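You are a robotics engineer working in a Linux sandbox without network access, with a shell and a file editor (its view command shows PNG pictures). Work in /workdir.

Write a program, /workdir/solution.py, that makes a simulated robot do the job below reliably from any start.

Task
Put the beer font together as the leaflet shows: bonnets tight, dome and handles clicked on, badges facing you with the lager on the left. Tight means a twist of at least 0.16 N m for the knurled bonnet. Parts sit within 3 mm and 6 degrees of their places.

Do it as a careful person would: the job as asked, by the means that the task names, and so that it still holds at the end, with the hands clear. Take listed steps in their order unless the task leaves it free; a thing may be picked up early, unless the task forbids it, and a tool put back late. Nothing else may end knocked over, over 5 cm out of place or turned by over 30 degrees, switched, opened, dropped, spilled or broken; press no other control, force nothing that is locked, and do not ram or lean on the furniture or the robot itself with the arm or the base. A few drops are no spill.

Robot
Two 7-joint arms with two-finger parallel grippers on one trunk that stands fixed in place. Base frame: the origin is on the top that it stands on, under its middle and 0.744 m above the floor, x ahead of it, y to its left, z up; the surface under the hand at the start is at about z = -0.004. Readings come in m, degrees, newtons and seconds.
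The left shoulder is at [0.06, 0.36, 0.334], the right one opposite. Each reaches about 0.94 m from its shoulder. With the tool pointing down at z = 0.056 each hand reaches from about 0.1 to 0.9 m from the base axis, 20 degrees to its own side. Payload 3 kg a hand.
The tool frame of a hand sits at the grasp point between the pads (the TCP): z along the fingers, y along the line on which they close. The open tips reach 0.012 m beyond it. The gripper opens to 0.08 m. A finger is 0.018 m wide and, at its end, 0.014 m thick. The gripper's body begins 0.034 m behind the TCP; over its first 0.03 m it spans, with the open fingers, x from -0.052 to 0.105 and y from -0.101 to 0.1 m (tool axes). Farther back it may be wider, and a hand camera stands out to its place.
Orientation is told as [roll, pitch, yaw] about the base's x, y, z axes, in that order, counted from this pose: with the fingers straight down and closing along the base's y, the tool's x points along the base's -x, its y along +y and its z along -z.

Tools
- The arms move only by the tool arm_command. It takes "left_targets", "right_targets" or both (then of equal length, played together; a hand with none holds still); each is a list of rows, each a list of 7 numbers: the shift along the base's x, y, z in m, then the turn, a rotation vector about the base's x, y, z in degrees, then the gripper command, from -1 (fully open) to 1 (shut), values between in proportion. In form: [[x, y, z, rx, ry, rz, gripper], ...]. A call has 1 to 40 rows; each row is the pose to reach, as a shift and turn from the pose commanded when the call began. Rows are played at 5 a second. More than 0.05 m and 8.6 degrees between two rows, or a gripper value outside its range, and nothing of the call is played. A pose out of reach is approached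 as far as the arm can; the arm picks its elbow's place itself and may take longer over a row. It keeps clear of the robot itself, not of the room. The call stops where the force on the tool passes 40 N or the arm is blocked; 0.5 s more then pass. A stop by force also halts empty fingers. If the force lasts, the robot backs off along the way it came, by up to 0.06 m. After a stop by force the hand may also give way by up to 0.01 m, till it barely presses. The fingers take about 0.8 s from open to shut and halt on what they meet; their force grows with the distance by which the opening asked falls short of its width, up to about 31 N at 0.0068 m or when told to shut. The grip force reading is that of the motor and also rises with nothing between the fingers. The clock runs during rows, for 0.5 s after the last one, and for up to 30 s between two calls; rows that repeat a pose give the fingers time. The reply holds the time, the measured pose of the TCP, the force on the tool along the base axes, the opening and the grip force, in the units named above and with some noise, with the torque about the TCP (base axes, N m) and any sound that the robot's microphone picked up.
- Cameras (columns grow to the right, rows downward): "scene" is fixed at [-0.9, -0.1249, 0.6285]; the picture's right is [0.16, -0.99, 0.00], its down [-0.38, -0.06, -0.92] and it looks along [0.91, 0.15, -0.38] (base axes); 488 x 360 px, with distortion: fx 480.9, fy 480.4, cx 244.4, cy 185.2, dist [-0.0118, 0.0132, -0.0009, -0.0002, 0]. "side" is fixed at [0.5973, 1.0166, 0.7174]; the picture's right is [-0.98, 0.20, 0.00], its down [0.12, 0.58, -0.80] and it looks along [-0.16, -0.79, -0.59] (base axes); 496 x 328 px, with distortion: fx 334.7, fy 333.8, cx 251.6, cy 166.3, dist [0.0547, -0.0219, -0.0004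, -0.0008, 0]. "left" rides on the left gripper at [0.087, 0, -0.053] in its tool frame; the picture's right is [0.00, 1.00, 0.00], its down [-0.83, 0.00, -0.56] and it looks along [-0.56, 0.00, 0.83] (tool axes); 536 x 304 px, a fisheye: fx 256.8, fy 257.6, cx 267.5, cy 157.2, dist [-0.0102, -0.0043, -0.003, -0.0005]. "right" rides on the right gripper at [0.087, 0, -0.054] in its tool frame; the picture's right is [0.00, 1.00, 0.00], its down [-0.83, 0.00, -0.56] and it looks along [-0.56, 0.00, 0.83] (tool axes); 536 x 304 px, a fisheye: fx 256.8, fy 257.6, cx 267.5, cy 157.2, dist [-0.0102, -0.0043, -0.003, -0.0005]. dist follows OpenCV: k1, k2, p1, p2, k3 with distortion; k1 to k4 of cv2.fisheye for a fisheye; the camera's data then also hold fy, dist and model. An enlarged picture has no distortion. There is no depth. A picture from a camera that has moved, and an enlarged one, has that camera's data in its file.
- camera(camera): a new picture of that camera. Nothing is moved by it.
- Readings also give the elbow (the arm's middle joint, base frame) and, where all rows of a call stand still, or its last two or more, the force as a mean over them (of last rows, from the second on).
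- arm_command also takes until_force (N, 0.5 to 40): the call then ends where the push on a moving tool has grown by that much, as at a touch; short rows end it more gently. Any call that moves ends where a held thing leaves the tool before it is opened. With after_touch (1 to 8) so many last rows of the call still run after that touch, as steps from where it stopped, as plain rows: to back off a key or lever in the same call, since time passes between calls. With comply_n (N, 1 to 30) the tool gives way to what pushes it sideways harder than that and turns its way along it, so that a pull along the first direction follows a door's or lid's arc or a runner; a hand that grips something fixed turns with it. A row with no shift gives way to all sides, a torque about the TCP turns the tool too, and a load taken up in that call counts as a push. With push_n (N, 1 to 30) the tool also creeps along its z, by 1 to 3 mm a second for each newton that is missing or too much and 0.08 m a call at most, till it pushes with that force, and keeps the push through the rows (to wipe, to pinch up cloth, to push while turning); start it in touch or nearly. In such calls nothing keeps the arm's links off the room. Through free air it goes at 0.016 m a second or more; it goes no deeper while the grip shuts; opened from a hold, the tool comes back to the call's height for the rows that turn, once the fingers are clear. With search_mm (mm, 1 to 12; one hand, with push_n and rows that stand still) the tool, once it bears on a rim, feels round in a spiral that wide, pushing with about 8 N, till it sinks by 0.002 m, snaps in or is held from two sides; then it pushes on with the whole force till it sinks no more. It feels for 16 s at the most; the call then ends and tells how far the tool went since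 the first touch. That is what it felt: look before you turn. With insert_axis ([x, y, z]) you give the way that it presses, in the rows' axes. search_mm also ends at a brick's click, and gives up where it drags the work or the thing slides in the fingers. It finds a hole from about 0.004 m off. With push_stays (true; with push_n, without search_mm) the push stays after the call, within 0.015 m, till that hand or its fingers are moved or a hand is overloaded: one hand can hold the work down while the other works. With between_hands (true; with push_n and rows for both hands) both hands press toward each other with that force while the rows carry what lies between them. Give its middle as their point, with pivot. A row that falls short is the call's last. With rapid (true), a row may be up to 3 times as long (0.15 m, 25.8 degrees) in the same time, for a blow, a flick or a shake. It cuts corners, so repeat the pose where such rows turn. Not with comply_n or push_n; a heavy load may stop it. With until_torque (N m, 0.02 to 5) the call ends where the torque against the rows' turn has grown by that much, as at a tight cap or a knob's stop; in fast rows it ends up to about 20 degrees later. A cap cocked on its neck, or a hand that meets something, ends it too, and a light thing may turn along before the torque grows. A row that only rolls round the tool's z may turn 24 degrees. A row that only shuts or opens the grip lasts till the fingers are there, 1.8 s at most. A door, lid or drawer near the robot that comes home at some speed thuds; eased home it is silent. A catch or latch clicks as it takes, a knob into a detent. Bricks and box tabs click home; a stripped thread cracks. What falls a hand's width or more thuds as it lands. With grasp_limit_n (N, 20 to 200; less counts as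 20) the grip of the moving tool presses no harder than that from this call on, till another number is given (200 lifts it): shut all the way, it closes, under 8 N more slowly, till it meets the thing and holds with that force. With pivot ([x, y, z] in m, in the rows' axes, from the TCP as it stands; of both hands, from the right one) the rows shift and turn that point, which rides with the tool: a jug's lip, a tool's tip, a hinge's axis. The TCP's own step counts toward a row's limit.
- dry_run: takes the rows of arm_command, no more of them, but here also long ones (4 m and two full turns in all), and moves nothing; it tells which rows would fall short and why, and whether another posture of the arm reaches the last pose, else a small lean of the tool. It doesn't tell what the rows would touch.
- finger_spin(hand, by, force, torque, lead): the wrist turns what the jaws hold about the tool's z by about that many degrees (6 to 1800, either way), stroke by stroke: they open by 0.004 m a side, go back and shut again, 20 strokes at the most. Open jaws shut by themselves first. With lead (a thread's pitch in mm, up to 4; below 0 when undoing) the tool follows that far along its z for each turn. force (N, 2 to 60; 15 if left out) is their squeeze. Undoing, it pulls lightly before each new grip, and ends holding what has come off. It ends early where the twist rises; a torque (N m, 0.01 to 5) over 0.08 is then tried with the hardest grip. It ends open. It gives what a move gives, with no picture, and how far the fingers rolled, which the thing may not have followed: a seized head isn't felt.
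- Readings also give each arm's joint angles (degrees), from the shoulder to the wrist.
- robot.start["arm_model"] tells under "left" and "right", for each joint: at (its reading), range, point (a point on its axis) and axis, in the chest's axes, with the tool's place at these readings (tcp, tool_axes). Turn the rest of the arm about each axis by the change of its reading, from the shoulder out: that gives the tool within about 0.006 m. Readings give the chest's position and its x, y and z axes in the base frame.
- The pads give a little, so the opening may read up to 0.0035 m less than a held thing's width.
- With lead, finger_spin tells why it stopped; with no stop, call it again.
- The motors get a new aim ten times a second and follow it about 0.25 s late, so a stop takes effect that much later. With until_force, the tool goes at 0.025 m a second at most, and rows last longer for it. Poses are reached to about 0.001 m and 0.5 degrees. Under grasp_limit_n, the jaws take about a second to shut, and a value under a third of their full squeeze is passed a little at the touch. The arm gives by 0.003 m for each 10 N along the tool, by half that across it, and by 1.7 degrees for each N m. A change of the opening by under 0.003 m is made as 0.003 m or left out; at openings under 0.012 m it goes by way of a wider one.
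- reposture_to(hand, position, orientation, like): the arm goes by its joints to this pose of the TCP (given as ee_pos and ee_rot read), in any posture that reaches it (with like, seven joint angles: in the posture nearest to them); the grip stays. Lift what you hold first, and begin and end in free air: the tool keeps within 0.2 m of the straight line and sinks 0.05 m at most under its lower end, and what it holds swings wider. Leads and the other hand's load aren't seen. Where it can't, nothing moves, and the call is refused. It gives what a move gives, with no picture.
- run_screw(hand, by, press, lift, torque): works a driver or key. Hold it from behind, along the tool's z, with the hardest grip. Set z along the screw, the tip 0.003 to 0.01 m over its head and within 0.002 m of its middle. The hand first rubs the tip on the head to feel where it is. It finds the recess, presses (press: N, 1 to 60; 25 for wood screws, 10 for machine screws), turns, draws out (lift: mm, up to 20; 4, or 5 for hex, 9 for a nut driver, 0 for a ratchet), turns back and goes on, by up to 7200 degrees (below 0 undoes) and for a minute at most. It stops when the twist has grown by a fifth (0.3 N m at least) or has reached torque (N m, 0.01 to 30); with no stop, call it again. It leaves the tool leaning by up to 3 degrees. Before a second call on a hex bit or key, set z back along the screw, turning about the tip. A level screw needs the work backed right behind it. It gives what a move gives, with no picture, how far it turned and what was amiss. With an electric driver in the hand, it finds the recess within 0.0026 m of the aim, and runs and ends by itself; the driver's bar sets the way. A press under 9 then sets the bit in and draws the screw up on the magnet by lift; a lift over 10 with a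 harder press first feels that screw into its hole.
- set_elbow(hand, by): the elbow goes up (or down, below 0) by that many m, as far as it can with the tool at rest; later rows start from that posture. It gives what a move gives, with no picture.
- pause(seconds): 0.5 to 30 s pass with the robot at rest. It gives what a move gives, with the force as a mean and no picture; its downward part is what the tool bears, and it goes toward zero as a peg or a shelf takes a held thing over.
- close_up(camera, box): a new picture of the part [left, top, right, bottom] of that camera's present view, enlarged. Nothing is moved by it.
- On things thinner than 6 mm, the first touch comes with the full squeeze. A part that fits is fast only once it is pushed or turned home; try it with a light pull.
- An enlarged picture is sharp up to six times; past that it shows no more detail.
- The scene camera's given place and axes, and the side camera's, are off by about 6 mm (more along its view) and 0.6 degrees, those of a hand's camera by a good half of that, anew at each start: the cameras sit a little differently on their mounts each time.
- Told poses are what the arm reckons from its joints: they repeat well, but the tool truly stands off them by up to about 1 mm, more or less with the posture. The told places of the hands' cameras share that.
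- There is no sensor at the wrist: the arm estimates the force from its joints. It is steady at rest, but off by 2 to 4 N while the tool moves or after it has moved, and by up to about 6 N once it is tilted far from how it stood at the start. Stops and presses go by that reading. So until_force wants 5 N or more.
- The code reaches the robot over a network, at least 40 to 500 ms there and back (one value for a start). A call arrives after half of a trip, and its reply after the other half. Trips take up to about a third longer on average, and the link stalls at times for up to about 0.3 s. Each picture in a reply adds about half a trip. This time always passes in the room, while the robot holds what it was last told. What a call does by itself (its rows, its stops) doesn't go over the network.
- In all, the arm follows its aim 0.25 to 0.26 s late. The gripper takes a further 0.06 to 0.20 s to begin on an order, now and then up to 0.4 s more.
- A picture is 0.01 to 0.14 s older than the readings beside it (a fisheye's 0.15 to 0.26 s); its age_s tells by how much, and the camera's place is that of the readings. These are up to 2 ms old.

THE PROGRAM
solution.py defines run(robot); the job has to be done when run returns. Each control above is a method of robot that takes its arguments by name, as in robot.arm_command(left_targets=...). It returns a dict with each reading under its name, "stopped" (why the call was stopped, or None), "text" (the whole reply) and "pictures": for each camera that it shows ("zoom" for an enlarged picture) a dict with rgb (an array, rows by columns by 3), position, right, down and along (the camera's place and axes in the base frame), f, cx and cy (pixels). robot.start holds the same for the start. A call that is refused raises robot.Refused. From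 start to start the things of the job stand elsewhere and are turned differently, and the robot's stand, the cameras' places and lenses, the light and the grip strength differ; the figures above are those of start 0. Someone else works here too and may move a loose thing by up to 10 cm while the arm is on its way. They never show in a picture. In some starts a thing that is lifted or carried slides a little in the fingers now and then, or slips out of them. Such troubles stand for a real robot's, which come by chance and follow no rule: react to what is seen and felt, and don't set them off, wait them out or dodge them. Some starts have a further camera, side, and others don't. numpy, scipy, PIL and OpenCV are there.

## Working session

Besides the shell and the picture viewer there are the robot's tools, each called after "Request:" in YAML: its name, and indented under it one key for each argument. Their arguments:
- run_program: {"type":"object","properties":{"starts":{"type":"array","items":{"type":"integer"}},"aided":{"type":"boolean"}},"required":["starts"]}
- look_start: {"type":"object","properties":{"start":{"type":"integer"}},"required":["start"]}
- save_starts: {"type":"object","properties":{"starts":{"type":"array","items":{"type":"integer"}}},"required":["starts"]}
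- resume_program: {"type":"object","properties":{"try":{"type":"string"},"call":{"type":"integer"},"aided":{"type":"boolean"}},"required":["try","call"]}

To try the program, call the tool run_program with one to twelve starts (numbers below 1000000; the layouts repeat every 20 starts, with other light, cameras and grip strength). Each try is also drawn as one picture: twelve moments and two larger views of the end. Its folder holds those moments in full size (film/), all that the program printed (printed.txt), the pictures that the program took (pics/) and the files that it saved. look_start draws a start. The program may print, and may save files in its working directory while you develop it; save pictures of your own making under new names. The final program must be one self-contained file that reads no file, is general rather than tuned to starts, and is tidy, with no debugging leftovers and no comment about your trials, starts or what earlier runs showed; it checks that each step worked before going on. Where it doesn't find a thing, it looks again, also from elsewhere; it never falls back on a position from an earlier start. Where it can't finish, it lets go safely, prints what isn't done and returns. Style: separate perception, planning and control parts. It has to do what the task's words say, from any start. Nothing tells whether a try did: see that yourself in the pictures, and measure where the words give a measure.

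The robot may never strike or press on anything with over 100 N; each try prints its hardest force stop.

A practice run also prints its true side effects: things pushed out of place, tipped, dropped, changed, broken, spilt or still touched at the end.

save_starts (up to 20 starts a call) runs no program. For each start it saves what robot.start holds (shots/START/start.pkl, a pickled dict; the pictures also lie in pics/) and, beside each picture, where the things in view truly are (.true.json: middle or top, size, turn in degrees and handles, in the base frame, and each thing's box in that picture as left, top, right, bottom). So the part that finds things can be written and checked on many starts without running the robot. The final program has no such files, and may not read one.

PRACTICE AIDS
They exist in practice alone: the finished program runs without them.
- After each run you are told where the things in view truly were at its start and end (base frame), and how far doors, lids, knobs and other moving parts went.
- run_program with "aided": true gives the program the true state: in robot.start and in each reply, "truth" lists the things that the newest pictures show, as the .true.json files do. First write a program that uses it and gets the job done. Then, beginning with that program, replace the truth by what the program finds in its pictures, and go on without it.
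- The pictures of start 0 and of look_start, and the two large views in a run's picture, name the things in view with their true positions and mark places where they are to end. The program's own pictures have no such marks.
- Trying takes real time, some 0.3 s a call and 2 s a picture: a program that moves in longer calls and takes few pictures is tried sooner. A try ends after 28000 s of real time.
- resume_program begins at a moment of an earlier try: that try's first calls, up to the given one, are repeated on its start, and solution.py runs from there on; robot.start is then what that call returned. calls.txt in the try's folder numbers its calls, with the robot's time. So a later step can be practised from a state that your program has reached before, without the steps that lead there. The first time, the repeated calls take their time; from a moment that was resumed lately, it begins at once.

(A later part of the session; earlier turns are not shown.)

```bash
cd /workdir && cat src/h_space.py src/g_kin.py
```

```text
class Balls:
    """An obstacle made of balls."""

    def __init__(self, middles, radii):
        self.middles, self.radii = middles, radii

    def corners(self):
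        return np.vstack([self.middles - self.radii[:, None], self.middles + self.radii[:, None]])

    def distance(self, points):
        return (cdist(points, self.middles) - self.radii).min(1)


def finger_points(opening, spacing):
    return Thing("fingers", finger_shape(opening), np.eye(4)).surface(spacing)


def body_points(spacing):
    return Thing("hand", HAND_BODY, np.eye(4)).surface(spacing)


class Space:
    """What one arm must keep clear of, with its fingers so far open and perhaps with a load."""

    AMPLE = 0.04
    FROM_ITSELF = 0.012

    def __init__(self, kinematics, obstacles, table, opening, load=None):
        self.kinematics, self.table = kinematics, table
        self.obstacles = [(o, o.corners().min(0), o.corners().max(0)) for o in obstacles]
        self.pieces = [np.vstack([finger_points(opening, 0.015), body_points(0.03)]),
                       *([load.surface(0.03)] if load else [])]
        self.hand = np.vstack(self.pieces)

    def gap(self, points, radii=0.0, table=True):
        """The least gap of each row of balls to the obstacles and the table, up to AMPLE."""
        radii = np.broadcast_to(radii, points.shape[1])
        gaps = np.minimum((points[..., 2] - radii).min(1) - self.table, self.AMPLE)
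        if not table:
            gaps[gaps > 0.001] = self.AMPLE
        reach = radii.max() + self.AMPLE
        lows, highs = points.min(1) - reach, points.max(1) + reach
        for obstacle, low, high in self.obstacles:
            rows = np.flatnonzero(((lows < high) & (highs > low)).all(1))
            near = points[rows]
            row, column = np.nonzero(((near > low - reach) & (near < high + reach)).all(2))
            if len(row):
                depth = obstacle.distance(near[row, column]) - radii[column]
                np.minimum.at(gaps, rows[row], depth)
        return gaps

    def tool_gap(self, poses):
        return self.gap(carried(poses, self.hand))

    def tightness(self, ways, points, least, weight, table=True):
        """Grows as points of the tool come near obstacles on each way; inf under the least gap."""
        gaps = np.full(len(ways), self.AMPLE)
        for poses in ways.swapaxes(0, 1):
            rows = np.flatnonzero(gaps > least)
            gaps[rows] = np.minimum(gaps[rows], self.gap(carried(poses[rows], points), 0, table))
        return np.where(gaps > least, weight / np.maximum(gaps, least) - weight / self.AMPLE, np.inf)

    def arm_gap(self, postures):
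        kinematics = self.kinematics
        frames = kinematics.frames(postures)
        balls, radii, link = kinematics.balls(frames), kinematics.radii, kinematics.ball_link
        gaps = self.gap(balls[:, link >= 2], radii[link >= 2] + 0.004)
        outer = np.concatenate([balls[:, link >= 4], carried(frames[:, -1], self.hand)], 1)
        room = np.concatenate([radii[link >= 4], np.zeros(len(self.hand))]) + self.FROM_ITSELF
        for index in np.flatnonzero(link < 2):
            apart = length(outer - balls[:, index, None]) - room - radii[index]
            gaps = np.minimum(gaps, apart.min(1))
        return gaps

    def all_gaps(self, postures):
        """The gaps of the arm, the hand and any load, in a row each."""
        tools = self.kinematics.tool(postures)
        return np.array([self.arm_gap(postures),
                         *(self.gap(carried(tools, piece)) for piece in self.pieces)])

    def reach(self, ways, thorough=False):
        """The best first posture for each way of tool poses, and its cost (inf if there is none).

        Postures are sought from the usual ones and, to be thorough, from wild guesses as well.
        """
        best, costs = np.zeros((len(ways), 7)), np.full(len(ways), np.inf)
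        random = np.random.default_rng(0)
        for leans, good_enough in [((0,), 0), ((35, -35, 75, -75), 0.3), (None, 1.2)][:2 + thorough]:
            rows = np.flatnonzero(costs > good_enough)
            if not len(rows):
                break
            angles = leans or random.uniform(-140, 140, np.clip(4000 // len(rows), 8, 80))
            seeds = np.vstack([self.kinematics.seeds(ways[rows, 0], lean) for lean in angles])
            if leans is None:
                seeds += random.normal(0, (15, 40, 15, 15, 70, 30, 70), seeds.shape)
            rows = np.tile(rows, len(angles))
            for row, posture, cost in zip(rows, *self.follow(ways[rows], seeds)):
                if cost < costs[row]:
                    best[row], costs[row] = posture, cost
        return best, costs

    def follow(self, ways, seeds):
        """For each way, the first posture near its seed and the worst awkwardness from there on."""
        postures, costs = np.array([seeds] * ways.shape[1]), np.zeros(len(ways))
        for index, poses in enumerate(ways.swapaxes(0, 1)):
            rows = np.flatnonzero(np.isfinite(costs))
            before = postures[max(index - 1, 0), rows]
            found, good = self.kinematics.solve(poses[rows], before, 10 if index else 30)
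            if index:
                good &= np.abs(found - before).max(1) < 28
            postures[index, rows], costs[rows[~good]] = found, np.inf
            if good.any():
                costs[rows[good]] = np.maximum(costs[rows[good]], self.awkwardness(found[good]))
        return postures[0], costs

    def awkwardness(self, postures):
        """Grows near obstacles and the joints' ends, and with an odd elbow or a straight wrist."""
        gap = self.arm_gap(postures)
        elbow = self.kinematics.frames(postures)[:, 3, 2, 3]
        cost = (1.5 * (1 - gap / self.AMPLE) ** 2
                + np.clip(1 - self.kinematics.slack(postures) / 12, 0, 1) ** 2
                + 3 * np.maximum(0.55 - elbow, 0) + (postures[:, 2] / 150) ** 2
                + np.clip((postures[:, 0] - 110) / 35, 0, 2) ** 2
                + np.clip((57 - postures[:, 3]) / 30, 0, 2) ** 2
                + np.clip((postures[:, 3] - 140) / 35, 0, 1) ** 2
                + np.clip((20 - postures[:, 5]) / 35, 0, 2) ** 2)
        return np.where(gap > 0, cost, np.inf)

    def least_gaps(self, postures):
        """The gaps to keep close by these postures: a little less than they have, if that is little."""
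        gaps = self.all_gaps(postures)
        return np.minimum(gaps - np.clip(np.abs(gaps) / 2, 0.0005, 0.002), 0.008)

    def passable(self, start, goal, clear):
        """Whether the joints can move straight between two postures, through clear ones only."""
        postures = np.linspace(start, goal, int(length((goal - start) * JOINT_LEVERS) / 0.8) + 3)
        track = self.kinematics.tool(postures)[:, :3, 3]
        return (track[:, 2].min() > track[[0, -1], 2].min() - 0.035
                and length(track - np.linspace(track[0], track[-1], len(track))).max() < 0.16
                and clear(postures[1::6]).all() and clear(postures).all())

    def route(self, start, goal, avoid=()):
        """Postures that lead from start to goal in straight moves of the joints, or None.

        The gaps that it keeps grow from either end.
        """
        kinematics = self.kinematics
        ends = np.array([start, goal])
        end_points, end_gaps = kinematics.tool(ends)[:, :3, 3], self.least_gaps(ends)[:, None]

        def clear(postures):
            growth = 0.12 * cdist(kinematics.tool(postures)[:, :3, 3], end_points)
            return (self.all_gaps(postures) > np.minimum((end_gaps + growth).min(2), 0.025)).all(0)

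        def passable(a, b):
            return (all(np.abs(np.concatenate([a, b]) - move).max() > 3 for move in avoid)
                    and self.passable(a, b, clear))

        if passable(start, goal):
            return [goal]
        random = np.random.default_rng(len(avoid))
        nodes, known = ends, {(0, 1): False}
        for spread in (0, 12, 25, 40):
            extra = self.raised(np.linspace(start, goal, 5))
            if spread:
                extra = np.vstack([nodes, extra])
                extra = extra[random.integers(len(extra), size=90)]
                extra = np.clip(extra + random.normal(0, spread, extra.shape), *kinematics.limits)
            nodes = np.vstack([nodes, extra[clear(extra)]])
            weights = cdist(nodes * JOINT_LEVERS, nodes * JOINT_LEVERS) + 8
            for _ in range(150):
                for (i, j), good in known.items():
                    if not good:
                        weights[i, j] = weights[j, i] = np.inf
                before = dijkstra(weights, indices=1, return_predecessors=True)[1]
                if before[0] < 0:
                    break
                chain = [0]
                while chain[-1] != 1:
                    chain.append(before[chain[-1]])
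                for pair in zip(chain, chain[1:]):
                    if pair not in known:
                        known[pair] = passable(*nodes[list(pair)])
                    if not known[pair]:
                        break
                else:
                    return list(nodes[chain[1:]])
        return None

    def detour(self, start, goal):
        """A route that threads its way out of one narrow place and into another, or None."""
        way_in = self.way_out(goal)
        way_out = way_in and self.way_out(start)
        between = way_out and self.route(way_out[-1], way_in[-1])
        return between and way_out[1:] + between + way_in[-2::-1]

    def way_out(self, start):
        """Postures that lead from the start up into open air, or None.

        It gropes in small steps from the places that it has reached, the highest and least tried
        ones first.
        """
        random, least = np.random.default_rng(0), self.least_gaps(start[None])

        def clear(postures):
            return (self.all_gaps(postures) > least).all(0)

        paths, priority = {(): [start]}, {(): 0.0}
        for _ in range(150):
            cells = (sorted(priority, key=priority.get, reverse=True)[:8] * 64)[:64]
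            origins = np.array([paths[cell][-1] for cell in cells])
            steps = random.normal(0, 0.7, origins.shape) * random.uniform(0.3, 1, (64, 1))
            ends = np.clip(origins + steps / JOINT_LEVERS, *self.kinematics.limits)
            tools, gaps = self.kinematics.tool(ends), self.all_gaps(ends)
            free = (gaps > least).all(0) & clear((origins + ends) / 2)
            for origin, end, tool, gap, good in zip(cells, ends, tools, gaps.min(0), free):
                priority[origin] -= 0.004
                cell = (*np.round(tool[:3, 3] / 0.03), *np.round(2 * tool[:3, 1]), round(gap / 0.01))
                if good and cell not in paths:
                    paths[cell], priority[cell] = paths[origin] + [end], tool[2, 3] + 4 * gap
                    if tool[2, 3] > self.table + 0.34 and gap > 0.03:
                        return self.straightened(paths[cell], clear)
        return None

    def straightened(self, path, clear):
        """A path without those postures that straight moves can leave out."""
        kept = [0]
        while kept[-1] < len(path) - 1:
            onward = range(min(kept[-1] + 12, len(path) - 1), kept[-1] + 1, -1)
            kept.append(next((index for index in onward
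                              if self.passable(path[kept[-1]], path[index], clear)), kept[-1] + 1))
        return [path[index] for index in kept]

    def raised(self, postures):
        """The postures, and others like them with the tool higher or farther from the shoulder."""
        kinematics, found = self.kinematics, [postures[1:-1]]
        tools = kinematics.tool(postures)
        outward = unit((tools[:, :3, 3] - kinematics.shoulder) * [1, 1, 0])
        for rise, out in ((0.06, 0), (0.14, 0), (0.25, 0), (0.36, 0), (0.05, 0.08), (0.3, 0.1),
                          (0.05, -0.08), (0.3, -0.08)):
            poses = tools.copy()
            poses[:, :3, 3] += outward * out
            poses[:, 2, 3] = np.minimum(poses[:, 2, 3] + rise, 0.5)
            solutions, good = kinematics.solve(poses, postures)
            found.append(solutions[good])
        return np.vstack(found)


# ======================================================================================
# Planning
# ======================================================================================

# For each link: offset along x, offset along z and twist, and balls (x, y, z, radius) that hold it.
LINKS = [
    ((0, 0, 0), [(0, -75, 0, 57), (0, -30, 0, 60), (0, -25, -60, 58), (0, 0, -120, 60)]),
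    ((0, 0, -90), [(0, 0, 30, 60), (0, 0, 75, 57), (0, -60, 25, 58), (0, -120, 0, 60),
                   (0, -170, 0, 58)]),
    ((0, 316, 90), [(0, 0, -100, 58), (20, 10, -55, 55), (82, 60, 0, 54), (82, 20, 0, 54)]),
    ((82.5, 0, 90), [(0, 0, 20, 54), (0, 0, 60, 54), (-82, 100, 0, 58), (-60, 55, 10, 55)]),
    ((-82.5, 384, -90), [(0, 0, -220, 58), (0, 35, -175, 50), (0, 70, -125, 36), (0, 85, -70, 36),
                         (0, 82, 0, 50), (0, 35, 0, 52)]),
    ((0, 0, 90), [(0, 0, 5, 52), (45, 5, 0, 52), (88, 35, 0, 50), (88, -10, 0, 50)]),
    ((88, 0, 90), [(0, 0, 70, 48)]),
]
JOINT_SIGNS = np.array([1, 1, 1, -1, 1, -1, 1])
JOINT_ZEROS = np.array([0, 0, 0, 0, 0, 180, 45])
JOINT_LEVERS = np.array([0.6, 0.6, 0.5, 0.5, 0.3, 0.3, 0.15])
FLANGE_TO_TOOL = shift(0, 0, 0.207) @ turn("z", 135)
PARKED = np.array([-80.0, -12, 0, 112, 0, 80, 0])


class Kinematics:
    """Postures of one arm, many at a time. The left arm is the mirror image of the right one."""

    def __init__(self, side, start):
        model = start["arm_model"][side]
        self.limits = np.array(model["range"], float).T + [[3], [-3]]
        self.shoulder = np.add(start["chest position"], model["point"][0])
        self.mirror = np.diag([1.0, -SIDES[side], 1, 1])
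        self.base = shift(self.shoulder) @ self.mirror
        self.offsets = [turn("x", twist) @ shift(x * MM, 0, z * MM) for (x, z, twist), _ in LINKS]
        self.link_balls = [np.array(balls) * MM for _, balls in LINKS]
        self.radii = np.concatenate(self.link_balls)[:, 3]
        self.ball_link = np.repeat(np.arange(7), [len(balls) for balls in self.link_balls])

    def frames(self, postures):
        """The pose of each link and, last, that of the tool."""
        angles = np.radians(np.atleast_2d(postures) * JOINT_SIGNS + JOINT_ZEROS)
        frames, spin = [self.base], np.tile(np.eye(4), (len(angles), 1, 1))
        for offset, angle in zip(self.offsets, angles.T):
            spin[:, 0, 0] = spin[:, 1, 1] = np.cos(angle)
            spin[:, 1, 0], spin[:, 0, 1] = np.sin(angle), -np.sin(angle)
            frames.append(frames[-1] @ offset @ spin)
        return np.stack([*frames[1:], frames[-1] @ FLANGE_TO_TOOL @ self.mirror], 1)

    def tool(self, postures):
        return self.frames(postures)[:, -1]

    def balls(self, frames):
        return np.concatenate([carried(frames[:, link], balls[:, :3])
                               for link, balls in enumerate(self.link_balls)], 1)

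    def apart(self, one, other):
        """How far any part of the arm above the shoulder is from itself in two postures."""
        balls = self.balls(self.frames([one, other]))[:, self.ball_link >= 2]
        return length(balls[0] - balls[1]).max()

    def solve(self, poses, seeds, rounds=30):
        """The postures near the seeds that reach the poses, and which of them truly do."""
        postures, solved = np.clip(seeds, *self.limits), np.zeros(len(poses), bool)
        for _ in range(rounds):
            busy = np.flatnonzero(~solved)
            if not len(busy):
                break
            frames = self.frames(postures[busy])
            tool, goal = frames[:, -1], poses[busy]
            spin = Rotation.from_matrix(goal[:, :3, :3] @ tool[:, :3, :3].swapaxes(1, 2))
            error = np.hstack([goal[:, :3, 3] - tool[:, :3, 3], 0.25 * spin.as_rotvec()])
            axes = frames[:, :7, :3, 2] * (JOINT_SIGNS * self.mirror[1, 1])[:, None]
            levers = tool[:, None, :3, 3] - frames[:, :7, :3, 3]
            effect = np.concatenate([np.cross(axes, levers), 0.25 * axes], 2)
            damping = (1e-5 + 0.1 * (error ** 2).sum(1))[:, None, None] * np.eye(6)
            for _ in range(2):
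                pull = np.linalg.solve(effect.swapaxes(1, 2) @ effect + damping, error[..., None])
                wanted = postures[busy] + np.degrees(effect @ pull)[..., 0]
                allowed = np.clip(wanted, *self.limits)
                effect[(allowed != wanted) & (allowed == postures[busy])] = 0
            postures[busy] = allowed
            solved[busy] = length(error) < 3e-4
        return postures, solved

    def seeds(self, poses, lean):
        """Postures that point at the poses, the elbow leaning aside by about that angle."""
        local = np.linalg.inv(self.base) @ poses
        wrist = local[:, :3, 3] - 0.2 * local[:, :3, 2]
        postures = np.tile([-lean, 25 if lean else 0, lean, 135, -lean / 2, 55, 0], (len(poses), 1))
        postures[:, 0] += np.degrees(np.arctan2(wrist[:, 1], wrist[:, 0]))
        rest = self.tool(postures)[:, :3, :3].swapaxes(1, 2) @ poses[:, :3, :3]
        roll = np.degrees(np.arctan2(rest[:, 1, 0] - rest[:, 0, 1], rest[:, 0, 0] + rest[:, 1, 1]))
        middle = self.limits[:, 6].mean()
        postures[:, 6] = middle + wrapped(roll - middle)
        return postures

    def slack(self, postures):
        """How far the joint nearest to its end is from it."""
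        return np.minimum(postures - self.limits[0], self.limits[1] - postures).min(-1)


def carried(poses, points):
    """The points as carried by each of the poses."""
    return points @ poses[:, :3, :3].swapaxes(1, 2) + poses[:, None, :3, 3]
```

```bash
cd /workdir && cat src/m_control.py src/n_scout.py
```

```text
# ======================================================================================
# Control
# ======================================================================================

class Setback(Exception):
    """Something did not work; the step may be tried again."""


class Obstruction(Setback):
    """An arm did not get where it was to go; it had better try another way."""


class Refusal(Obstruction):
    """The robot has turned a call down, and nothing has moved."""


class Impasse(Exception):
    """The job cannot go on."""


def trouble(stopped):
    """What it means that a move through free air was stopped for this reason."""
    return (Setback if "left the tool" in stopped else Obstruction)(stopped)


class Arm:
    """Moves one arm and its fingers. Both arms share the newest readings.

    Aim and opening are what it was last told. The pose of its load is kept in the tool frame.
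    """

    def __init__(self, robot, side, readings):
        self.robot, self.side, self.readings = robot, side, readings
        self.kinematics = Kinematics(side, robot.start)
        self.aim, self.opening = self.pose, WIDEST
        self.load, self.source, self.heard = None, None, ""
        self.resting, self.parked = True, False
        self.camera = Camera(self, robot.start["pictures"][side])

    def reading(self, name):
        return np.array(self.readings[f"{self.side}_{name}"], float)

    @property
    def pose(self):
        pose = shift(self.reading("ee_pos"))
        pose[:3, :3] = Rotation.from_euler("xyz", self.reading("ee_rot"), degrees=True).as_matrix()
        return pose @ DOWNWARD

    @property
    def posture(self):
        return self.reading("joint angles")

    @property
    def width(self):
        return float(self.reading("width"))

    @property
    def held(self):
        """The load, where it is in the room."""
        return self.load.at(self.pose @ self.load.pose)

    def obstacle(self, posture=PARKED):
        """This arm, in a posture, as the other one has to see it."""
        kinematics = self.kinematics
        frames = kinematics.frames(posture)
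        hand = apply(frames[0, -1],
                     np.array([(0, 0, -20), (0, 65, -75), (0, -65, -75), (70, 0, -75)]) * MM)
        return Balls(np.vstack([kinematics.balls(frames)[0], hand]),
                     np.concatenate([kinematics.radii, [0.06] * len(hand)]) + 0.024)

    def call(self, name, **arguments):
        try:
            reply = getattr(self.robot, name)(**arguments)
        except self.robot.Refused as refusal:
            raise Refusal(refusal) from refusal
        self.readings.update(reply)
        self.resting = name == "pause"
        self.heard += str(reply.get("heard", ""))
        if reply["stopped"] or "hand" in arguments or "push_n" in arguments:
            self.aim = self.pose
        return reply["stopped"]

    def rest(self, seconds=0.5):
        self.call("pause", seconds=seconds)

    def play(self, steps, **options):
        """Plays steps from the aim as rows. Returns why that was stopped, or None."""
        grip = np.clip(1 - 2 * self.opening / WIDEST, -1, 1)
        rows = [[*step[:3], *np.degrees(step[3:]), grip] for step in steps]
        self.aim = nudged(self.aim, steps[-1])
        return self.call("arm_command", **{f"{self.side}_targets": np.array(rows).tolist()},
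                         **options)

    def push(self, goal, speed, force=None):
        """Moves the tool straight toward a pose, until it is there or meets that force."""
        step = difference(self.aim, goal)
        count = min(math.ceil(max(length(step[:3]) / (speed * 0.2), length(step[3:]) / 0.1, 1)), 40)
        return self.play([step * (k + 1) / count for k in range(count)],
                         **({"until_force": force} if force else {}))

    def lower(self, distance, speed, force=None):
        return self.push(shift(-distance * UP) @ self.aim, speed, force)

    def miss(self, goal):
        return length(difference(self.pose, goal) * np.repeat([1, 0.05], 3))

    def move(self, goal, speed=0.06, force=None, within=0.002):
        """Moves the tool straight to a pose, through what should be free air."""
        for again in (False, True):
            if self.miss(goal) < (0.002 if again else within):
                return
            if again:
                self.aim = self.pose
            stopped = self.push(goal, speed, force)
            if stopped:
                raise trouble(stopped)
        if self.miss(goal) > 0.004:
            raise Obstruction(f"the {self.side} arm falls short")

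    def set_opening(self, opening, **options):
        self.opening = opening
        if self.play(np.zeros((3, 6)), **options):
            self.play(np.zeros((3, 6)))

    def travel(self, space, goal):
        """Goes round the obstacles to a posture.

        A move that the robot turns down is tried in stages, by other routes, then as plain rows.
        """
        failed = []
        for _ in range(10):
            other = 0 < len(failed) < 4 and space.route(self.posture, goal, failed)
            route = other or space.route(self.posture, goal) or space.detour(self.posture, goal)
            if not route:
                break
            for posture in route:
                made = (self.reposture(posture)
                        or all(map(self.reposture, np.linspace(self.posture, posture, 5)[1:]))
                        or (failed and not other and self.glide(space, posture)))
                astray = self.kinematics.apart(self.posture, posture) > 0.03
                if not made or (astray and posture is not route[-1]):
                    failed.append(np.concatenate([self.posture, posture]))
                    break
            else:
                return
        raise Obstruction(f"the {self.side} arm finds no way")

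    def glide(self, space, posture):
        """Takes the tool by rows along the way that it would go by the joints."""
        count = int(np.abs(posture - self.posture).sum() / 3.5) + 2
        poses = self.kinematics.tool(np.linspace(self.posture, posture, count)[1:])
        for stretch in np.array_split(poses, count // 16 + 1):
            if space.follow(stretch[None], self.posture[None])[1][0] == math.inf:
                return False
            stopped = self.play([difference(self.aim, pose) for pose in stretch])
            if stopped:
                raise trouble(stopped)
            if self.miss(stretch[-1]) > 0.006:
                self.push(self.pose, 0.1)
                return False
        return True

    def reposture(self, posture):
        pose = self.kinematics.tool(posture)[0] @ DOWNWARD
        angles = Rotation.from_matrix(pose[:3, :3]).as_euler("xyz", degrees=True)
        try:
            stopped = self.call("reposture_to", hand=self.side, position=pose[:3, 3].tolist(),
                                orientation=angles.tolist(), like=posture.tolist())
        except Refusal:
            return False
        if stopped:
            raise trouble(stopped)
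        return True


class Camera:
    """The camera on a hand. Its correction says how it truly sits on its mount."""

    def __init__(self, arm, picture):
        self.arm = arm
        self.correction = np.eye(4)
        self.focal = np.array([picture["f"], picture["fy"]])
        self.centre = np.array([picture["cx"], picture["cy"]])
        self.size = np.array(picture["rgb"].shape[1::-1])
        self.mount = inverse(arm.pose) @ View(picture, self, arm.pose, arm.width).told

    def enlarge(self, box):
        arm = self.arm
        if not arm.resting:
            arm.rest()
        reply = arm.robot.close_up(camera=arm.side, box=[float(value) for value in box])
        return View(reply["pictures"]["zoom"], self, arm.pose, arm.width)

    def view_of(self, middle, radius):
        """An enlarged picture of a ball in the room."""
        local = apply(inverse(self.arm.pose @ self.mount @ self.correction), middle)
        aside = math.atan2(length(local[:2]), local[2])
        pixel = np.clip(self.centre + self.focal * aside * unit(local[:2]), 0, self.size)
        half = np.clip(self.focal[0] * math.atan(radius / length(local)), 25, 150)
        return self.enlarge([*np.maximum(pixel - half, 0), *np.minimum(pixel + half, self.size)])

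    def views_of(self, balls):
        return [self.view_of(middle, radius) for middle, radius in balls]

    def overview(self):
        """Most of what the camera sees, in three enlarged pictures."""
        return [self.enlarge(np.reshape(box * self.size, -1)) for box in
                np.array([[(0.3, 0), (0.7, 0.74)], [(0.11, 0.07), (0.37, 0.74)],
                          [(0.63, 0.07), (0.89, 0.74)]])]

    def views_of_pads(self):
        arm = self.arm
        views = [self.view_of(apply(arm.pose, (0.006, side * (arm.width / 2 + 0.006), 0.003)), 0.02)
                 for side in (1, -1)]
        for view in views:
            view.hand = []
        return views


class Rig:
    """Both arms. One works at a time, while the other is parked."""

    def __init__(self, robot):
        readings = dict(robot.start)
        self.arms = [Arm(robot, side, readings) for side in SIDES]
        self.planner = Planner(UnknownScene(), self.arms)

    @property
    def scene(self):
        return self.planner.scene

    def nearest_first(self):
        return sorted(self.arms, key=lambda arm: arm.parked)

    def go(self, arm, posture):
        for other in self.arms:
            if other is not arm:
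                self.park(other)
        arm.parked = False
        arm.travel(self.planner.space(arm, load=arm.load), posture)

    def park(self, arm):
        if not arm.parked:
            others = [other.obstacle(other.posture) for other in self.arms if other is not arm]
            arm.travel(Space(arm.kinematics, self.planner.obstacles() + others, self.scene.table,
                             arm.width, arm.load), PARKED)
            arm.parked = True


# ======================================================================================
# The job
# ======================================================================================

class Scout:
    """Takes the cameras round to find out where things are."""

    LIKELY, POSSIBLE = 0.32, 0.2

    def __init__(self, rig):
        self.rig, self.planner = rig, rig.planner

    def survey(self):
        views = []
        for arm in self.rig.nearest_first():
            for posture in self.planner.to_survey(arm):
                with contextlib.suppress(Setback):
                    self.rig.go(arm, posture)
                    views += arm.camera.overview()
        return views

    def look_at(self, arm, middles, radius, direction):
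        """Views of balls in the room, from about that direction; none if the arm can't."""
        posture = self.planner.to_view(arm, np.mean(middles, 0), 0.34, direction)
        with contextlib.suppress(Setback):
            if posture is not None:
                self.rig.go(arm, posture)
                return [arm.camera.view_of(middle, radius) for middle in middles]
        return []

    def get_bearings(self):
        """Finds the font and what stands around it, and calibrates the cameras on the way."""
        rig, pad_views = self.rig, []
        for arm in sorted(rig.arms, key=lambda arm: -arm.pose[1, 3] * SIDES[arm.side]):
            rig.park(arm)
            views = arm.camera.views_of_pads()
            centre_camera(arm.camera, views)
            pad_views += views
        views = self.survey()
        for view in views:
            view.cover(rig.scene.things())
        font = find_font(views)
        font = calibrate(font, [view for view in views if view.shows(*font.ball())], pad_views,
                         (10, 8, 6, 4, 2.5, 1.5, 1.5))
        self.planner.scene = Scene(font, views)
        for arm in rig.nearest_first():
            views += self.look_at(arm, font.point(lattice((-115, -5), (-55, 55), [0])), 0.085,
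                                  font.pose[:3, :3] @ (-0.35, 0.6 * SIDES[arm.side], 1))
        rig.scene.mask(views)
        return views

    def take_stock(self, names):
        """Gets its bearings and finds as many of the named parts as show from afar."""
        views = self.get_bearings()
        scene = self.rig.scene
        for name in sorted(set(names), key=list(KINDS).index):
            found = scene.seek(name, views, names.count(name), scene.spots(KINDS[name].grain))
            scene.loose += [thing for score, thing in found if score > self.POSSIBLE]
        scene.ground += [thing.origin for thing in scene.loose]

    def seek_around(self, name, place, radius=0.14):
        """Looks closely at the table around a place, from two sides."""
        scene, views = self.rig.scene, []
        place = np.array([*place[:2], scene.table])
        middles = place + lattice((-0.5, 0.5), (-0.5, 0.5), [0]) * radius
        outward = unit((place - scene.font.origin) * [1, 1, 0])
        for lean in (-0.35, 0.35):
            direction = UP + 0.2 * outward + lean * np.cross(UP, outward)
            arms = sorted(self.rig.arms, key=lambda arm: 0.3 * arm.parked - place[1] * SIDES[arm.side])
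            views += (self.look_at(arms[0], middles, 0.7 * radius, direction)
                      or self.look_at(arms[1], middles, 0.7 * radius, direction))
        scene.mask(views)
        return scene.seek(name, views, 1, scene.spots(KINDS[name].grain, place, radius), True)

    def seek_all_over(self, name):
        scene, views = self.rig.scene, self.survey()
        scene.mask(views)
        return scene.seek(name, views, 1, scene.spots(KINDS[name].grain), True)

    def find(self, name, last_place=None):
        """Looks for a part: where it last was, then all over from afar, then closely."""
        scene, found = self.rig.scene, []
        centre = scene.font.origin if last_place is None else last_place
        places = sorted(lattice((0.07, 0.3, 0.53), span(0.46, 0.23), [0]),
                        key=lambda place: length(place - centre))
        searches = [functools.partial(self.seek_around, name, place) for place in [centre, *places]]
        searches.insert(1, functools.partial(self.seek_all_over, name))
        for index, search in enumerate(searches):
            found = sorted(found + search(), key=lambda pair: -pair[0])
            if found and found[0][0] > max(self.LIKELY - 0.04 * index, self.POSSIBLE):
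                break
        scene.loose += [thing for score, thing in found[:1] if score > self.POSSIBLE]
```

```bash
cd /workdir && cat src/o_fitter.py src/p_job.py dev/dbg.py
```

```text
class Handler:
    """Takes parts up and sets them down. Its forces are in newtons."""

    TOUCH, BUMP = 7, 12
    GENTLE, UNLIMITED = 20, 200

    def __init__(self, rig):
        self.rig, self.planner, self.scene = rig, rig.planner, rig.scene
        self.haven = None

    @contextlib.contextmanager
    def visit(self, arm, approach):
        """Brings an arm to the start of an approach, and back out if something there goes wrong."""
        if approach.cost == math.inf:
            raise Setback(f"the {arm.side} arm has no room")
        if not arm.load and arm.opening != approach.opening:
            arm.set_opening(approach.opening)
        self.haven = None
        try:
            self.rig.go(arm, approach.posture)
            yield
        except Setback as setback:
            if isinstance(setback, Obstruction):
                self.planner.shun(arm, approach)
            if self.haven is not None and arm.miss(self.haven) > 0.003:
                arm.push(self.haven, 0.05)
            raise

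    def advance(self, arm, pose, force=None):
        """Moves to a pose in free air, which becomes the one to fall back on."""
        arm.move(pose, 0.05, force)
        self.haven = pose

    def look_in(self, arm, approach, balls):
        """Views of balls in the room, taken from two places on the way in."""
        views = []
        for pose in approach.poses[:2]:
            self.advance(arm, pose, self.BUMP)
            for view in arm.camera.views_of(balls):
                view.hand += [arm.held] if arm.load else []
                views.append(view)
        return views

    def inspect(self, plan):
        """Looks closely at a plan's part, and returns it as it is seen."""
        scene, part = self.scene, plan.part
        views = self.look_in(plan.arm, plan.approach, framing(part, 0.01))
        score, seen = find_from_near(part, views, scene.near(part, views))
        scene.loose.remove(part)
        if score < 0.22:
            scene.disprove(part)
            raise Setback(f"the {part.kind} is not where it was")
        scene.loose.append(seen)
        return seen

    def take(self, plan):
        arm = plan.arm
        with self.visit(arm, plan.approach):
            seen = self.inspect(plan)
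            approach = self.grasp(plan, seen)
            self.scene.loose.remove(seen)
            self.haven = approach.poses[3]
            for pose in approach.poses[3:]:
                self.advance(arm, pose)
        self.check_load(arm)

    def grasp(self, plan, part):
        """Closes the fingers on a part as it was just seen. Returns the approach that it took."""
        arm, hold, approach = plan.arm, plan.hold, self.planner.adjusted(plan, part)
        if approach is None:
            raise Setback(f"the {part.kind} lies otherwise than it seemed")
        near, grasp = approach.poses[1:3]
        if approach.opening != arm.opening:
            arm.set_opening(approach.opening)
        arm.move(near, within=0.001)
        if arm.push(grasp, 0.025, self.TOUCH):
            arm.lower(-0.001, 0.025)
        if arm.miss(grasp) > 0.003:
            raise Obstruction("the fingers meet something")
        slack = apply(inverse(arm.pose), grasp[:3, 3]) * [1, 0, 1]
        arm.set_opening(0.0, grasp_limit_n=self.GENTLE if part.kind == "seal" else self.UNLIMITED)
        least = 0.3 if hold.cost >= MAKESHIFT or part.kind == "seal" else 0.85
        if not max(least * hold.width - 0.0015, 0.001) < arm.width < 1.1 * hold.width + 0.0015:
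            arm.set_opening(approach.opening)
            raise Obstruction(f"the fingers did not close on the {part.kind}")
        arm.load = part.at(shift(slack) @ inverse(hold.grip))
        arm.source = Place(shift(off_the_feet(part)) @ part.pose)
        return approach

    def check_load(self, arm):
        """Looks at how the load sits in the fingers, and notes where it was lost if it is gone."""
        views = arm.camera.views_of(framing(arm.held, 0.008))
        if arm.width < 0.001:
            self.scene.mislaid.append(arm.held)
            arm.load = None
            raise Setback(f"the {self.scene.mislaid[-1].kind} has slipped out of the fingers")
        score, seen = find_in_hand(arm.held, views)
        if score > 0.2:
            arm.load = arm.load.at(inverse(views[0].tool) @ seen.pose)

    def let_go(self, arm, approach):
        """Opens the fingers, and returns the two poses that lead out."""
        arm.load = None
        arm.set_opening(approach.opening)
        return shift(arm.pose[:3, 3] - approach.poses[2, :3, 3]) @ approach.poses[3:]

    def set_down(self, arm, wanted, seat):
        """Sets the load down at the wanted place, or else where there is room."""
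        place, approach = self.planner.to_set_down(arm, wanted, seat)
        with self.visit(arm, approach):
            self.advance(arm, approach.poses[1], self.BUMP)
            self.check_load(arm)
            part = arm.load.at(place.pose)
            lowest, floor = (thing.surface(0.01)[:, 2].min() for thing in (arm.held, part))
            arm.lower(lowest - floor + (0.0005 if part.kind == "seal" else 0.006), 0.015,
                      self.TOUCH)
            self.scene.loose.append(part)
            for pose in self.let_go(arm, approach):
                self.advance(arm, pose)

    def put_back(self, arm, seat):
        """Empties a hand: where its load came from, else where there is room, else right below."""
        for _ in range(3):
            with contextlib.suppress(Setback):
                if arm.load:
                    self.check_load(arm)
                    self.set_down(arm, arm.source, seat)
        if arm.load:
            above = arm.aim
            arm.lower(above[2, 3] - self.scene.table, 0.025, self.TOUCH)
            self.scene.mislaid.append(arm.held)
            arm.load = None
            arm.set_opening(arm.width + 0.012)
            arm.push(above, 0.05)


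class Fitter(Handler):
    """Puts parts on their seats and makes them fast."""

    FIRM = 29
    TIGHT = 0.3  # N m; the leaflet's 0.16 with a margin for the error of the reading
    FASTENED = ("piston", "bonnet", "dome", "handle")

    def install(self, arm, step):
        """Puts the load on its seat. Says whether it is then felt and seen to be home."""
        approach = self.planner.to_seat(arm, step)
        with self.visit(arm, approach):
            font = self.sight_seat(arm, step, approach)
            seat = approach.poses[2] @ arm.load.pose
            seat[:3, 3] = font.point(step.seat)
            arm.heard = ""
            if not any(self.enter(arm, step, font, seat) for _ in range(2)):
                raise Obstruction(f"the {step.title} does not go in")
            self.scene.fitted[step] = arm.load.at(seat)
            return self.secure(arm, step, font, approach)

    def mend(self, step):
        """Looks again at a part that may not be home, and fastens it anew if it is in its seat."""
        scene, part = self.scene, self.scene.fitted[step]
        plan = self.planner.to_regrasp(part)
        with self.visit(plan.arm, plan.approach):
            views = self.look_in(plan.arm, plan.approach, framing(part, 0.025))
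            font = scene.font_near(step.seat, views)
            seen = self.seen_on_seat(step, font, views)
            if seen and step.is_home(font, seen) and step.kind != "bonnet":
                return True
            if seen and step.has_entered(font, seen) and step.kind in self.FASTENED:
                scene.fitted[step] = part.at(shift(seen.ball()[0] - part.ball()[0]) @ part.pose)
                return self.secure(plan.arm, step, font, self.grasp(plan, scene.fitted[step]))
        del scene.fitted[step]
        (scene.loose if seen else scene.mislaid).append(seen or part)
        raise Setback(f"the {step.title} is not in its place")

    def sight_seat(self, arm, step, approach):
        seated = arm.load.at(self.scene.font.frame(*step.seat))
        height = self.scene.font.point(0, 0, (step.mouth + step.snag) / 2)[2]
        balls = [((*middle[:2], height), radius) for middle, radius in framing(seated, 0.015)]
        return self.scene.font_near(step.seat, self.look_in(arm, approach, balls))

    def seen_on_seat(self, step, font, views):
        """The step's part as the views show it at its seat, or None."""
        part = self.scene.fitted[step].at(font.frame(*step.seat))
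        others = [font, *(thing for other, thing in self.scene.fitted.items() if other != step)]
        score, seen = find_seated(part, views, others)
        if score > (0.35 if step.kind == "seal" else 0.18):
            return seen
        return part if step.kind == "seal" and shows_seal(views, font, step.seat) else None

    def enter(self, arm, step, font, seat):
        """Lowers the load into its seat, feeling for the way if need be. Says if it went in."""
        self.check_load(arm)
        seated = seat @ inverse(arm.load.pose)
        hover = shift(((step.mouth - step.seat[2]) * font.scale + 4) * MM * UP) @ seated
        if not self.planner.allows(arm, [hover, shift(0.002 * UP) @ seated]):
            raise Setback(f"the {step.kind} has shifted too far in the fingers")
        arm.move(hover, force=self.BUMP)
        if step.kind == "seal":
            arm.push(seated, 0.01, self.TOUCH)
            return True
        force = self.FIRM if step.kind == "piston" else self.TOUCH
        for feel in (False, True):
            if feel:
                arm.play(np.zeros((3, 6)), push_n=10, search_mm=4, insert_axis=[0, 0, -1])
            arm.lower(arm.aim[2, 3] - seated[2, 3] + 0.012, 0.012, force)
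            if font.drawn(arm.held.origin)[2] < step.snag + (1 if feel else 0):
                return True
        arm.move(shift(0.02 * UP) @ hover, 0.03)
        return False

    def secure(self, arm, step, font, approach):
        """Fastens a seated load and withdraws. Says whether it is felt and seen to be home."""
        try:
            fast = self.fasten(arm, step, font)
        finally:
            way_out = self.let_go(arm, approach)
        views = []
        for pose in way_out:
            self.advance(arm, pose)
            views += arm.camera.views_of(framing(self.scene.fitted[step], 0.012))
        seen = self.seen_on_seat(step, font, views)
        return fast and seen is not None and step.is_home(font, seen)

    def fasten(self, arm, step, font):
        """Screws, presses or clicks the load home. Says if it was felt or heard to get there."""
        if step.kind == "bonnet":
            aside = length((arm.pose[:3, 3] - font.point(step.seat))[:2])
            return aside < 0.002 and angle_between(arm.pose[:3, 2], -UP) < 2.5 and self.screw(arm)
        if step.kind in self.FASTENED:
            arm.lower(arm.aim[2, 3] - arm.pose[2, 3], 0.02)
            arm.lower(0.028, 0.008, self.FIRM)
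        elif step.kind != "seal":
            play = (font.point(step.seat) - arm.held.origin) * [1, 1, 0]
            arm.push(shift(0.6 * play + 0.001 * UP) @ arm.aim, 0.005)
        return step.kind not in ("dome", "handle") or "snap" in arm.heard

    def screw(self, arm):
        """Runs the bonnet down, then twists it once more to measure that it is tight."""
        start, posture = arm.pose, arm.posture
        for _ in range(3):
            if arm.call("finger_spin", hand=arm.side, by=1800, force=15, torque=self.TIGHT,
                        lead=1.5):
                break
        arm.opening = arm.width
        grasp = shift((arm.pose[2, 3] - start[2, 3]) * UP) @ start
        halfway = arm.kinematics.tool((posture + arm.posture) / 2)[0]
        for degrees in (-math.degrees(difference(start, halfway)[5]), -20, -10):
            arm.move(grasp @ turn("z", degrees))
        arm.set_opening(0.0)
        twist = np.radians(np.outer(np.arange(1, 31), [0, 0, 0, 0, 0, -0.7]))
        return "torque" in (arm.play(twist, until_torque=self.TIGHT) or "")


def leaflet_steps():
    steps = [Step("drip tray", "tray", (TRAY_X, 0, 6.4), 11, 8.4),
             Step("drip grid", "grid", (TRAY_X, 0, 23), 31, 24.3)]
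    for side, sign in SIDES.items():
        steps += [Step(f"{side} {kind}", kind, (TAP_X, sign * TAP_Y, height), mouth, snag)
                  for kind, height, mouth, snag in (("seal", TAP_TOP - 3, TAP_TOP, TAP_TOP),
                                                    ("piston", 195, 219, 204),
                                                    ("bonnet", 202.8, 245, 216))]
    steps.append(Step("dome", "dome", (0, 0, 227.3), COLUMN_TOP, 231.8))
    steps += [Step(kind, kind, (0, SIDES[side] * TAP_Y, 211), SLOT_TOP, 215)
              for kind, side in (("lager badge", "left"), ("cider badge", "right"))]
    steps += [Step(f"{side} handle", "handle", (TAP_X, sign * TAP_Y, 228), 245, 238)
              for side, sign in SIDES.items()]
    return steps


class Job:
    """Works through the leaflet."""

    ATTEMPTS, DOUBTS = 14, 4

    def __init__(self, robot):
        self.rig = Rig(robot)
        self.scout = Scout(self.rig)
        self.steps, self.done = leaflet_steps(), []
        self.fitter = None

    def prepare(self):
        self.scout.take_stock([step.kind for step in self.steps])
        self.fitter = Fitter(self.rig)

    def seat_of(self, part):
        scene = self.rig.scene
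        steps = [step for step in self.steps if step.kind == part.kind]
        return min(steps, key=lambda step: step in scene.fitted).place(scene.font)

    def parts_for(self, step):
        """The loose parts that would do for a step. Whatever is missing is looked for first."""
        scene = self.rig.scene
        while scene.mislaid:
            part = scene.mislaid.pop()
            self.scout.find(part.kind, part.ball()[0])
        if all(part.kind != step.kind for part in scene.loose):
            self.scout.find(step.kind)
        parts = [part for part in scene.loose if part.kind == step.kind]
        if not parts:
            raise Impasse(f"no {step.kind} is to be found")
        return parts

    def plans_for(self, step, parts):
        """Plans to clear the seat, to move the step's part, and to make room around that part."""
        scene, planner = self.rig.scene, self.rig.planner
        for other in scene.beside(parts[0].at(step.place(scene.font).pose), 0.006):
            yield planner.to_shift(other, self.seat_of(other))[1]
        yield planner.choose(parts, step)
        for other in scene.beside(parts[0], 0.06):
            yield planner.to_shift(other, self.seat_of(other))[1]

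    def attempt(self, step):
        """Moves one part, or mends the step's own. Says whether the step is done by that."""
        scene, fitter = self.rig.scene, self.fitter
        if step in scene.fitted:
            return fitter.mend(step)
        parts = self.parts_for(step)
        plan = next(filter(None, self.plans_for(step, parts)), None)
        if plan is None:
            scene.loose.remove(parts[0])
            scene.disprove(parts[0])
            raise Setback(f"the {step.kind} is out of reach where it seems to be")
        seat = self.seat_of(plan.part)
        try:
            fitter.take(plan)
            if plan.stopover is None:
                return fitter.install(plan.arm, step)
            fitter.set_down(plan.arm, plan.stopover, seat)
            return False
        finally:
            fitter.put_back(plan.arm, seat)

    def do(self, step):
        """Works at a step. Says whether it is done; if not, its part is at least on the seat."""
        doubts = 0
        for _ in range(self.ATTEMPTS):
            try:
                if self.attempt(step):
                    return True
            except Setback as setback:
                print(f"{step.title}: {setback}")
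            doubts += step in self.rig.scene.fitted
            if doubts == self.DOUBTS:
                return False
        raise Impasse(f"the {step.title} has failed too often")

    def run(self):
        try:
            self.prepare()
            for step in self.steps:
                if self.do(step):
                    self.done.append(step)
                    print(f"{step.title}: done")
        except (Impasse, Setback) as reason:
            print(f"Stopped: {reason}.")
        for arm in self.rig.arms:
            with contextlib.suppress(Setback):
                self.rig.park(arm)
        undone = [step.title for step in self.steps if step not in self.done]
        print("Not done: " + ", ".join(undone) if undone else "The font is put together.")


def run(robot):
    Job(robot).run()

import pickle, time, os
np.set_printoptions(suppress=True,linewidth=200,precision=2)
class Spy:
    "logs every call; keeps the pictures' data"
    def __init__(s,robot):
        s.r=robot;s.start=robot.start;s.Refused=robot.Refused;s.n=0;s.f=open('log.txt','w');s.t0=time.time();s.truth=[];s.k=0;s.setbacks=0;s.dump=open('fits.pkl','wb');s.views=open('views.pkl','wb')
    def log(s,*a):
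        print(*a,file=s.f,flush=True)
    def __getattr__(s,name):
        def call(**kw):
            side=kw.get('hand') or kw.get('camera') or ('left' if 'left_targets' in kw else 'right' if 'right_targets' in kw else s.__dict__.get('side','left'))
            s.side=side
            brief=' '.join(f'{k}={v}' if not k.endswith('targets') else f'{len(v)}x{np.round(np.array(v[-1][:3])*1e3,1).tolist()}' for k,v in kw.items() if k not in('hand','camera','position','orientation','like','box','seconds'))
            try: o=getattr(s.r,name)(**kw)
            except s.Refused as e:
                s.log('REFUSED',name,side,np.round(kw.get('like',[])),np.round(kw.get('position',[]),3),e);raise
            s.n+=1
            if s.n>1100: raise SystemExit
            if 'time' in o:
                std=('stopped','text','time','pictures','truth','chest position','chest axes')
                extra={k:v for k,v in o.items() if k not in std and not k.startswith(('left_','right_')) and 'joints allow' not in k and not k.startswith(('stopped in','stops so far','the hardest')) and 'fingers rolled' not in k}
                s.log(f"  #{s.n} t{o['time']:.0f}/{time.time()-s.t0:.0f}",name[:5],side[0],brief,np.round(np.array(o[side+'_ee_pos'])*1e3,1).tolist(),'F',o[side+'_force'],'w',round(o[side+'_width']*1e3,1),o[side+'_gripper_force'],np.round(o[side+'_joint angles']).astype(int).tolist() if name=='reposture_to' else '','LIKE '+str(np.round(kw['like'])) if 'like' in kw and np.abs(np.array(kw['like'])-o[side+'_joint angles']).max()>8 else '','M',o[side+'_moment'],'R',o[side+'_ee_rot'],'STOP '+o['stopped'][11:].replace(' hand): the force on the tool changed by as much as was asked',' uf)').replace('; the commanded pose now lies on the row\'s line, as far along as the tool got','') if o['stopped']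 else '','EXTRA '+str(extra) if extra else '')
                if name=='finger_spin' or o['stopped'] or 'search_mm' in kw: print(s.n,o['text'],file=open('texts.txt','a'))
            if o.get('truth'): s.truth=o['truth'];print(s.n,o['truth'],file=open('truth.txt','a'))
            return o
        return call
def pack(v):
    return dict(n=v.n,f=v.focal,cx=v.centre[0],cy=v.centre[1],told=v.told,side=v.camera.arm.side,corr=v.camera.correction.copy(),cast=getattr(v.camera,'cast',None),hand=(v.tool,v.opening),more=v.hand)
def _tile(v,th,others,size=300):
    k=size/max(v.rgb.shape[:2]);im=cv2.resize((255*(v.rgb[...,::-1]/255.)**0.75).astype(np.uint8),None,fx=k,fy=k,interpolation=cv2.INTER_AREA)
    P,_=v.outline(th,v.pixel_size(th.ball()[0])*9,others)
    for u,w in (v.project(P)+.5)*k-.5: cv2.circle(im,(int(u*16),int(w*16)),8,(0,255,0),-1,cv2.LINE_AA,4)
    return im[::-1,::-1]
def _install(S):
    import sys
    G=globals();depth=[0]
    e0=Camera.enlarge
    def enlarge(self,box):
        v=e0(self,box);v.n=S.n;pickle.dump((S.n,cv2.imencode('.jpg',v.rgb,[cv2.IMWRITE_JPEG_QUALITY,95])[1],pack(v)),S.views);S.views.flush();return v
    Camera.enlarge=enlarge
    def wrapfit(name,oi):
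        f0=G[name]
        def f(*a,**k):
            depth[0]+=1
            try: r=f0(*a,**k)
            finally: depth[0]-=1
            g,V=a[:2]
            if depth[0]==0 and 0<len(V)<=4 and g.kind!='pads':
                th=r[1] if isinstance(r,tuple) else r;oth=a[oi] if len(a)>oi else k.get('others',());S.k+=1
                R=V[-1].tool[:3,:3];who=sys._getframe(1).f_code.co_name
                c=g.drawn(g.ball()[0]) if g.kind!='font' else g.drawn(V[-1].tool[:3,3])
                S.log(f'FIT{S.k} {who} {g.kind} tool-d',(th.point(c)-g.point(c))@R*1e3,np.degrees(difference(g.pose,th.pose)[3:]@R),f's{th.scale/g.scale:.3f} g{grade(g,V,.0004,oth):.2f}>{grade(th,V,.0004,oth):.2f}',f'm{r[0]:.2f}' if isinstance(r,tuple) else '')
                cv2.imwrite(f'f{S.k}.jpg',np.hstack([_tile(v,th,oth) for v in V]))
                pickle.dump((S.k,who,g,th,[pack(v) for v in V],list(oth)),S.dump);S.dump.flush()
            return r
        G[name]=f
    wrapfit('fit',4);wrapfit('settle',4)
    for n,i in (('find_in_hand',9),('find_seated',2),('find_from_near',2)):
        if n in G: wrapfit(n,i)
    s0=Scene.seek
    def seek(self,name,views,*a,**k):
        t=time.time();depth[0]+=1
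        try: r=s0(self,name,views,*a,**k)
        finally: depth[0]-=1
        S.log('SEEK',name,len(views),[(round(float(m),2),(th.ball()[0]*1e3).round().tolist(),round(float(th.axis[2]),2)) for m,th in r],f'{time.time()-t:.0f}s')
        pickle.dump(([pack(v) for v in views],self),open(f'seek{S.n}_{name[:4]}.pkl','wb'));return r
    Scene.seek=seek
    c0=Planner.choose
    def choose(self,parts,step,*a,**k):
        t=time.time();pickle.dump((self.scene,step),open(f'scene{S.n}.pkl','wb'));r=c0(self,parts,step,*a,**k)
        S.log(f'CHOOSE @{S.n}',step.title,r and (r[1].side,'tilt',round(angle_between(r[2].grip[:3,2],-UP)*np.sign(r[2].grip[2,0]+1e-9)),round(float(r[2].cost),2),round(float(r[3].cost),2),round(float(r[3].opening),3)),f'{time.time()-t:.0f}s');return r
    Planner.choose=choose
    def after(cls,name,fn):
        f0=getattr(cls,name)
        def f(self,*a,**k):
            r=f0(self,*a,**k);fn(r,self,*a);return r
        setattr(cls,name,f)
    def true(kind,near):
        c=[x for x in S.truth if kind in x['name']]
        return min(c,key=lambda x:length(x['centre']-near)) if c else None
    def cmp(th):
        m=th.point(th.drawn(th.corners()).min(0)/2+th.drawn(th.corners()).max(0)/2);x=true(th.kind,m)
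        return '' if not x else f"true-belief {((x['centre']-m)*1e3).round(1)} tilt {x.get('tilt',0)}/{angle_between(th.axis,UP):.0f}"
    after(Fitter,'enter',lambda r,self,arm,step,font,seat:S.log('ENTER',step.title,r,font.drawn(arm.held.origin)-step.seat,cmp(arm.held)))
    after(Fitter,'fasten',lambda r,self,arm,step,*a:S.log('FASTEN',step.title,r))
    after(Handler,'check_load',lambda r,self,arm:S.log('LOAD',cmp(arm.held)))
    after(Fitter,'seen_on_seat',lambda r,self,step,font,views:S.log('SEEN',step.title,r and (step.is_home(font,r),font.drawn(r.origin)-step.seat,cmp(r))))
    after(Planner,'to_regrasp',lambda r,self,part:S.log('MEND',part.kind,r.arm.side,r.hold.cost,r.approach.cost))
    after(Planner,'to_shift',lambda r,self,part,seat:S.log('SHIFT',part.kind,r[0],r[1] and (r[1].arm.side,r[1].hold.cost,r[1].stopover.pose[:3,3].round(3))))
    i0=Setback.__init__
    def init(self,*a):
        i0(self,*a)
        if not isinstance(self,Refusal): S.log('SETBACK',*a);S.setbacks+=1
        if S.setbacks>G.get('MAX_SETBACKS',9): raise SystemExit
    Setback.__init__=init
    for c in list(G.values()):
        if isinstance(c,type) and c.__module__==Job.__module__ and c.__name__!='Job':
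            c.__module__='__main__';setattr(sys.modules['__main__'],c.__name__,c)
    d0=Job.do
    def do(self,step):
        pickle.dump((self.rig.scene,[(a.camera.correction,a.camera.cast,a.parked,a.opening,a.load) for a in self.rig.arms],step.title,S.start0),open(f'state{S.n}.pkl','wb'))
        S.log(f'STEP @{S.n}',step.title)
        if step.title==G.get('STOP_AT'): raise SystemExit
        return d0(self,step)
    Job.do=do
    if 'RESUME' in G:
        scene,arms,title,S.start=pickle.loads(G['RESUME'])
        def prepare(self):
            self.rig.planner.scene=scene;self.fitter=Fitter(self.rig)
            scene.font.solids=font_shape();scene.stand.solids=stand_shape()
            for t in scene.loose+list(scene.fitted.values()): t.solids=KINDS[t.kind].solids
            for a,x in zip(self.rig.arms,arms): a.camera.correction,a.camera.cast,a.parked,a.opening,a.load=x
            self.steps[:]=self.steps[[s.title for s in self.steps].index(title):];self.rig.arms[0].rest()
        Job.prepare=prepare
    S.start0={k:v for k,v in S.start.items() if k!='truth'}
    S.start0['pictures']={k:dict(p,rgb=np.zeros((*p['rgb'].shape[:2],0),np.uint8)) for k,p in S.start['pictures'].items()}
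_run=run
def run(robot):
    S=Spy(robot);_install(S)
    try: _run(S)
    except SystemExit: pass
```

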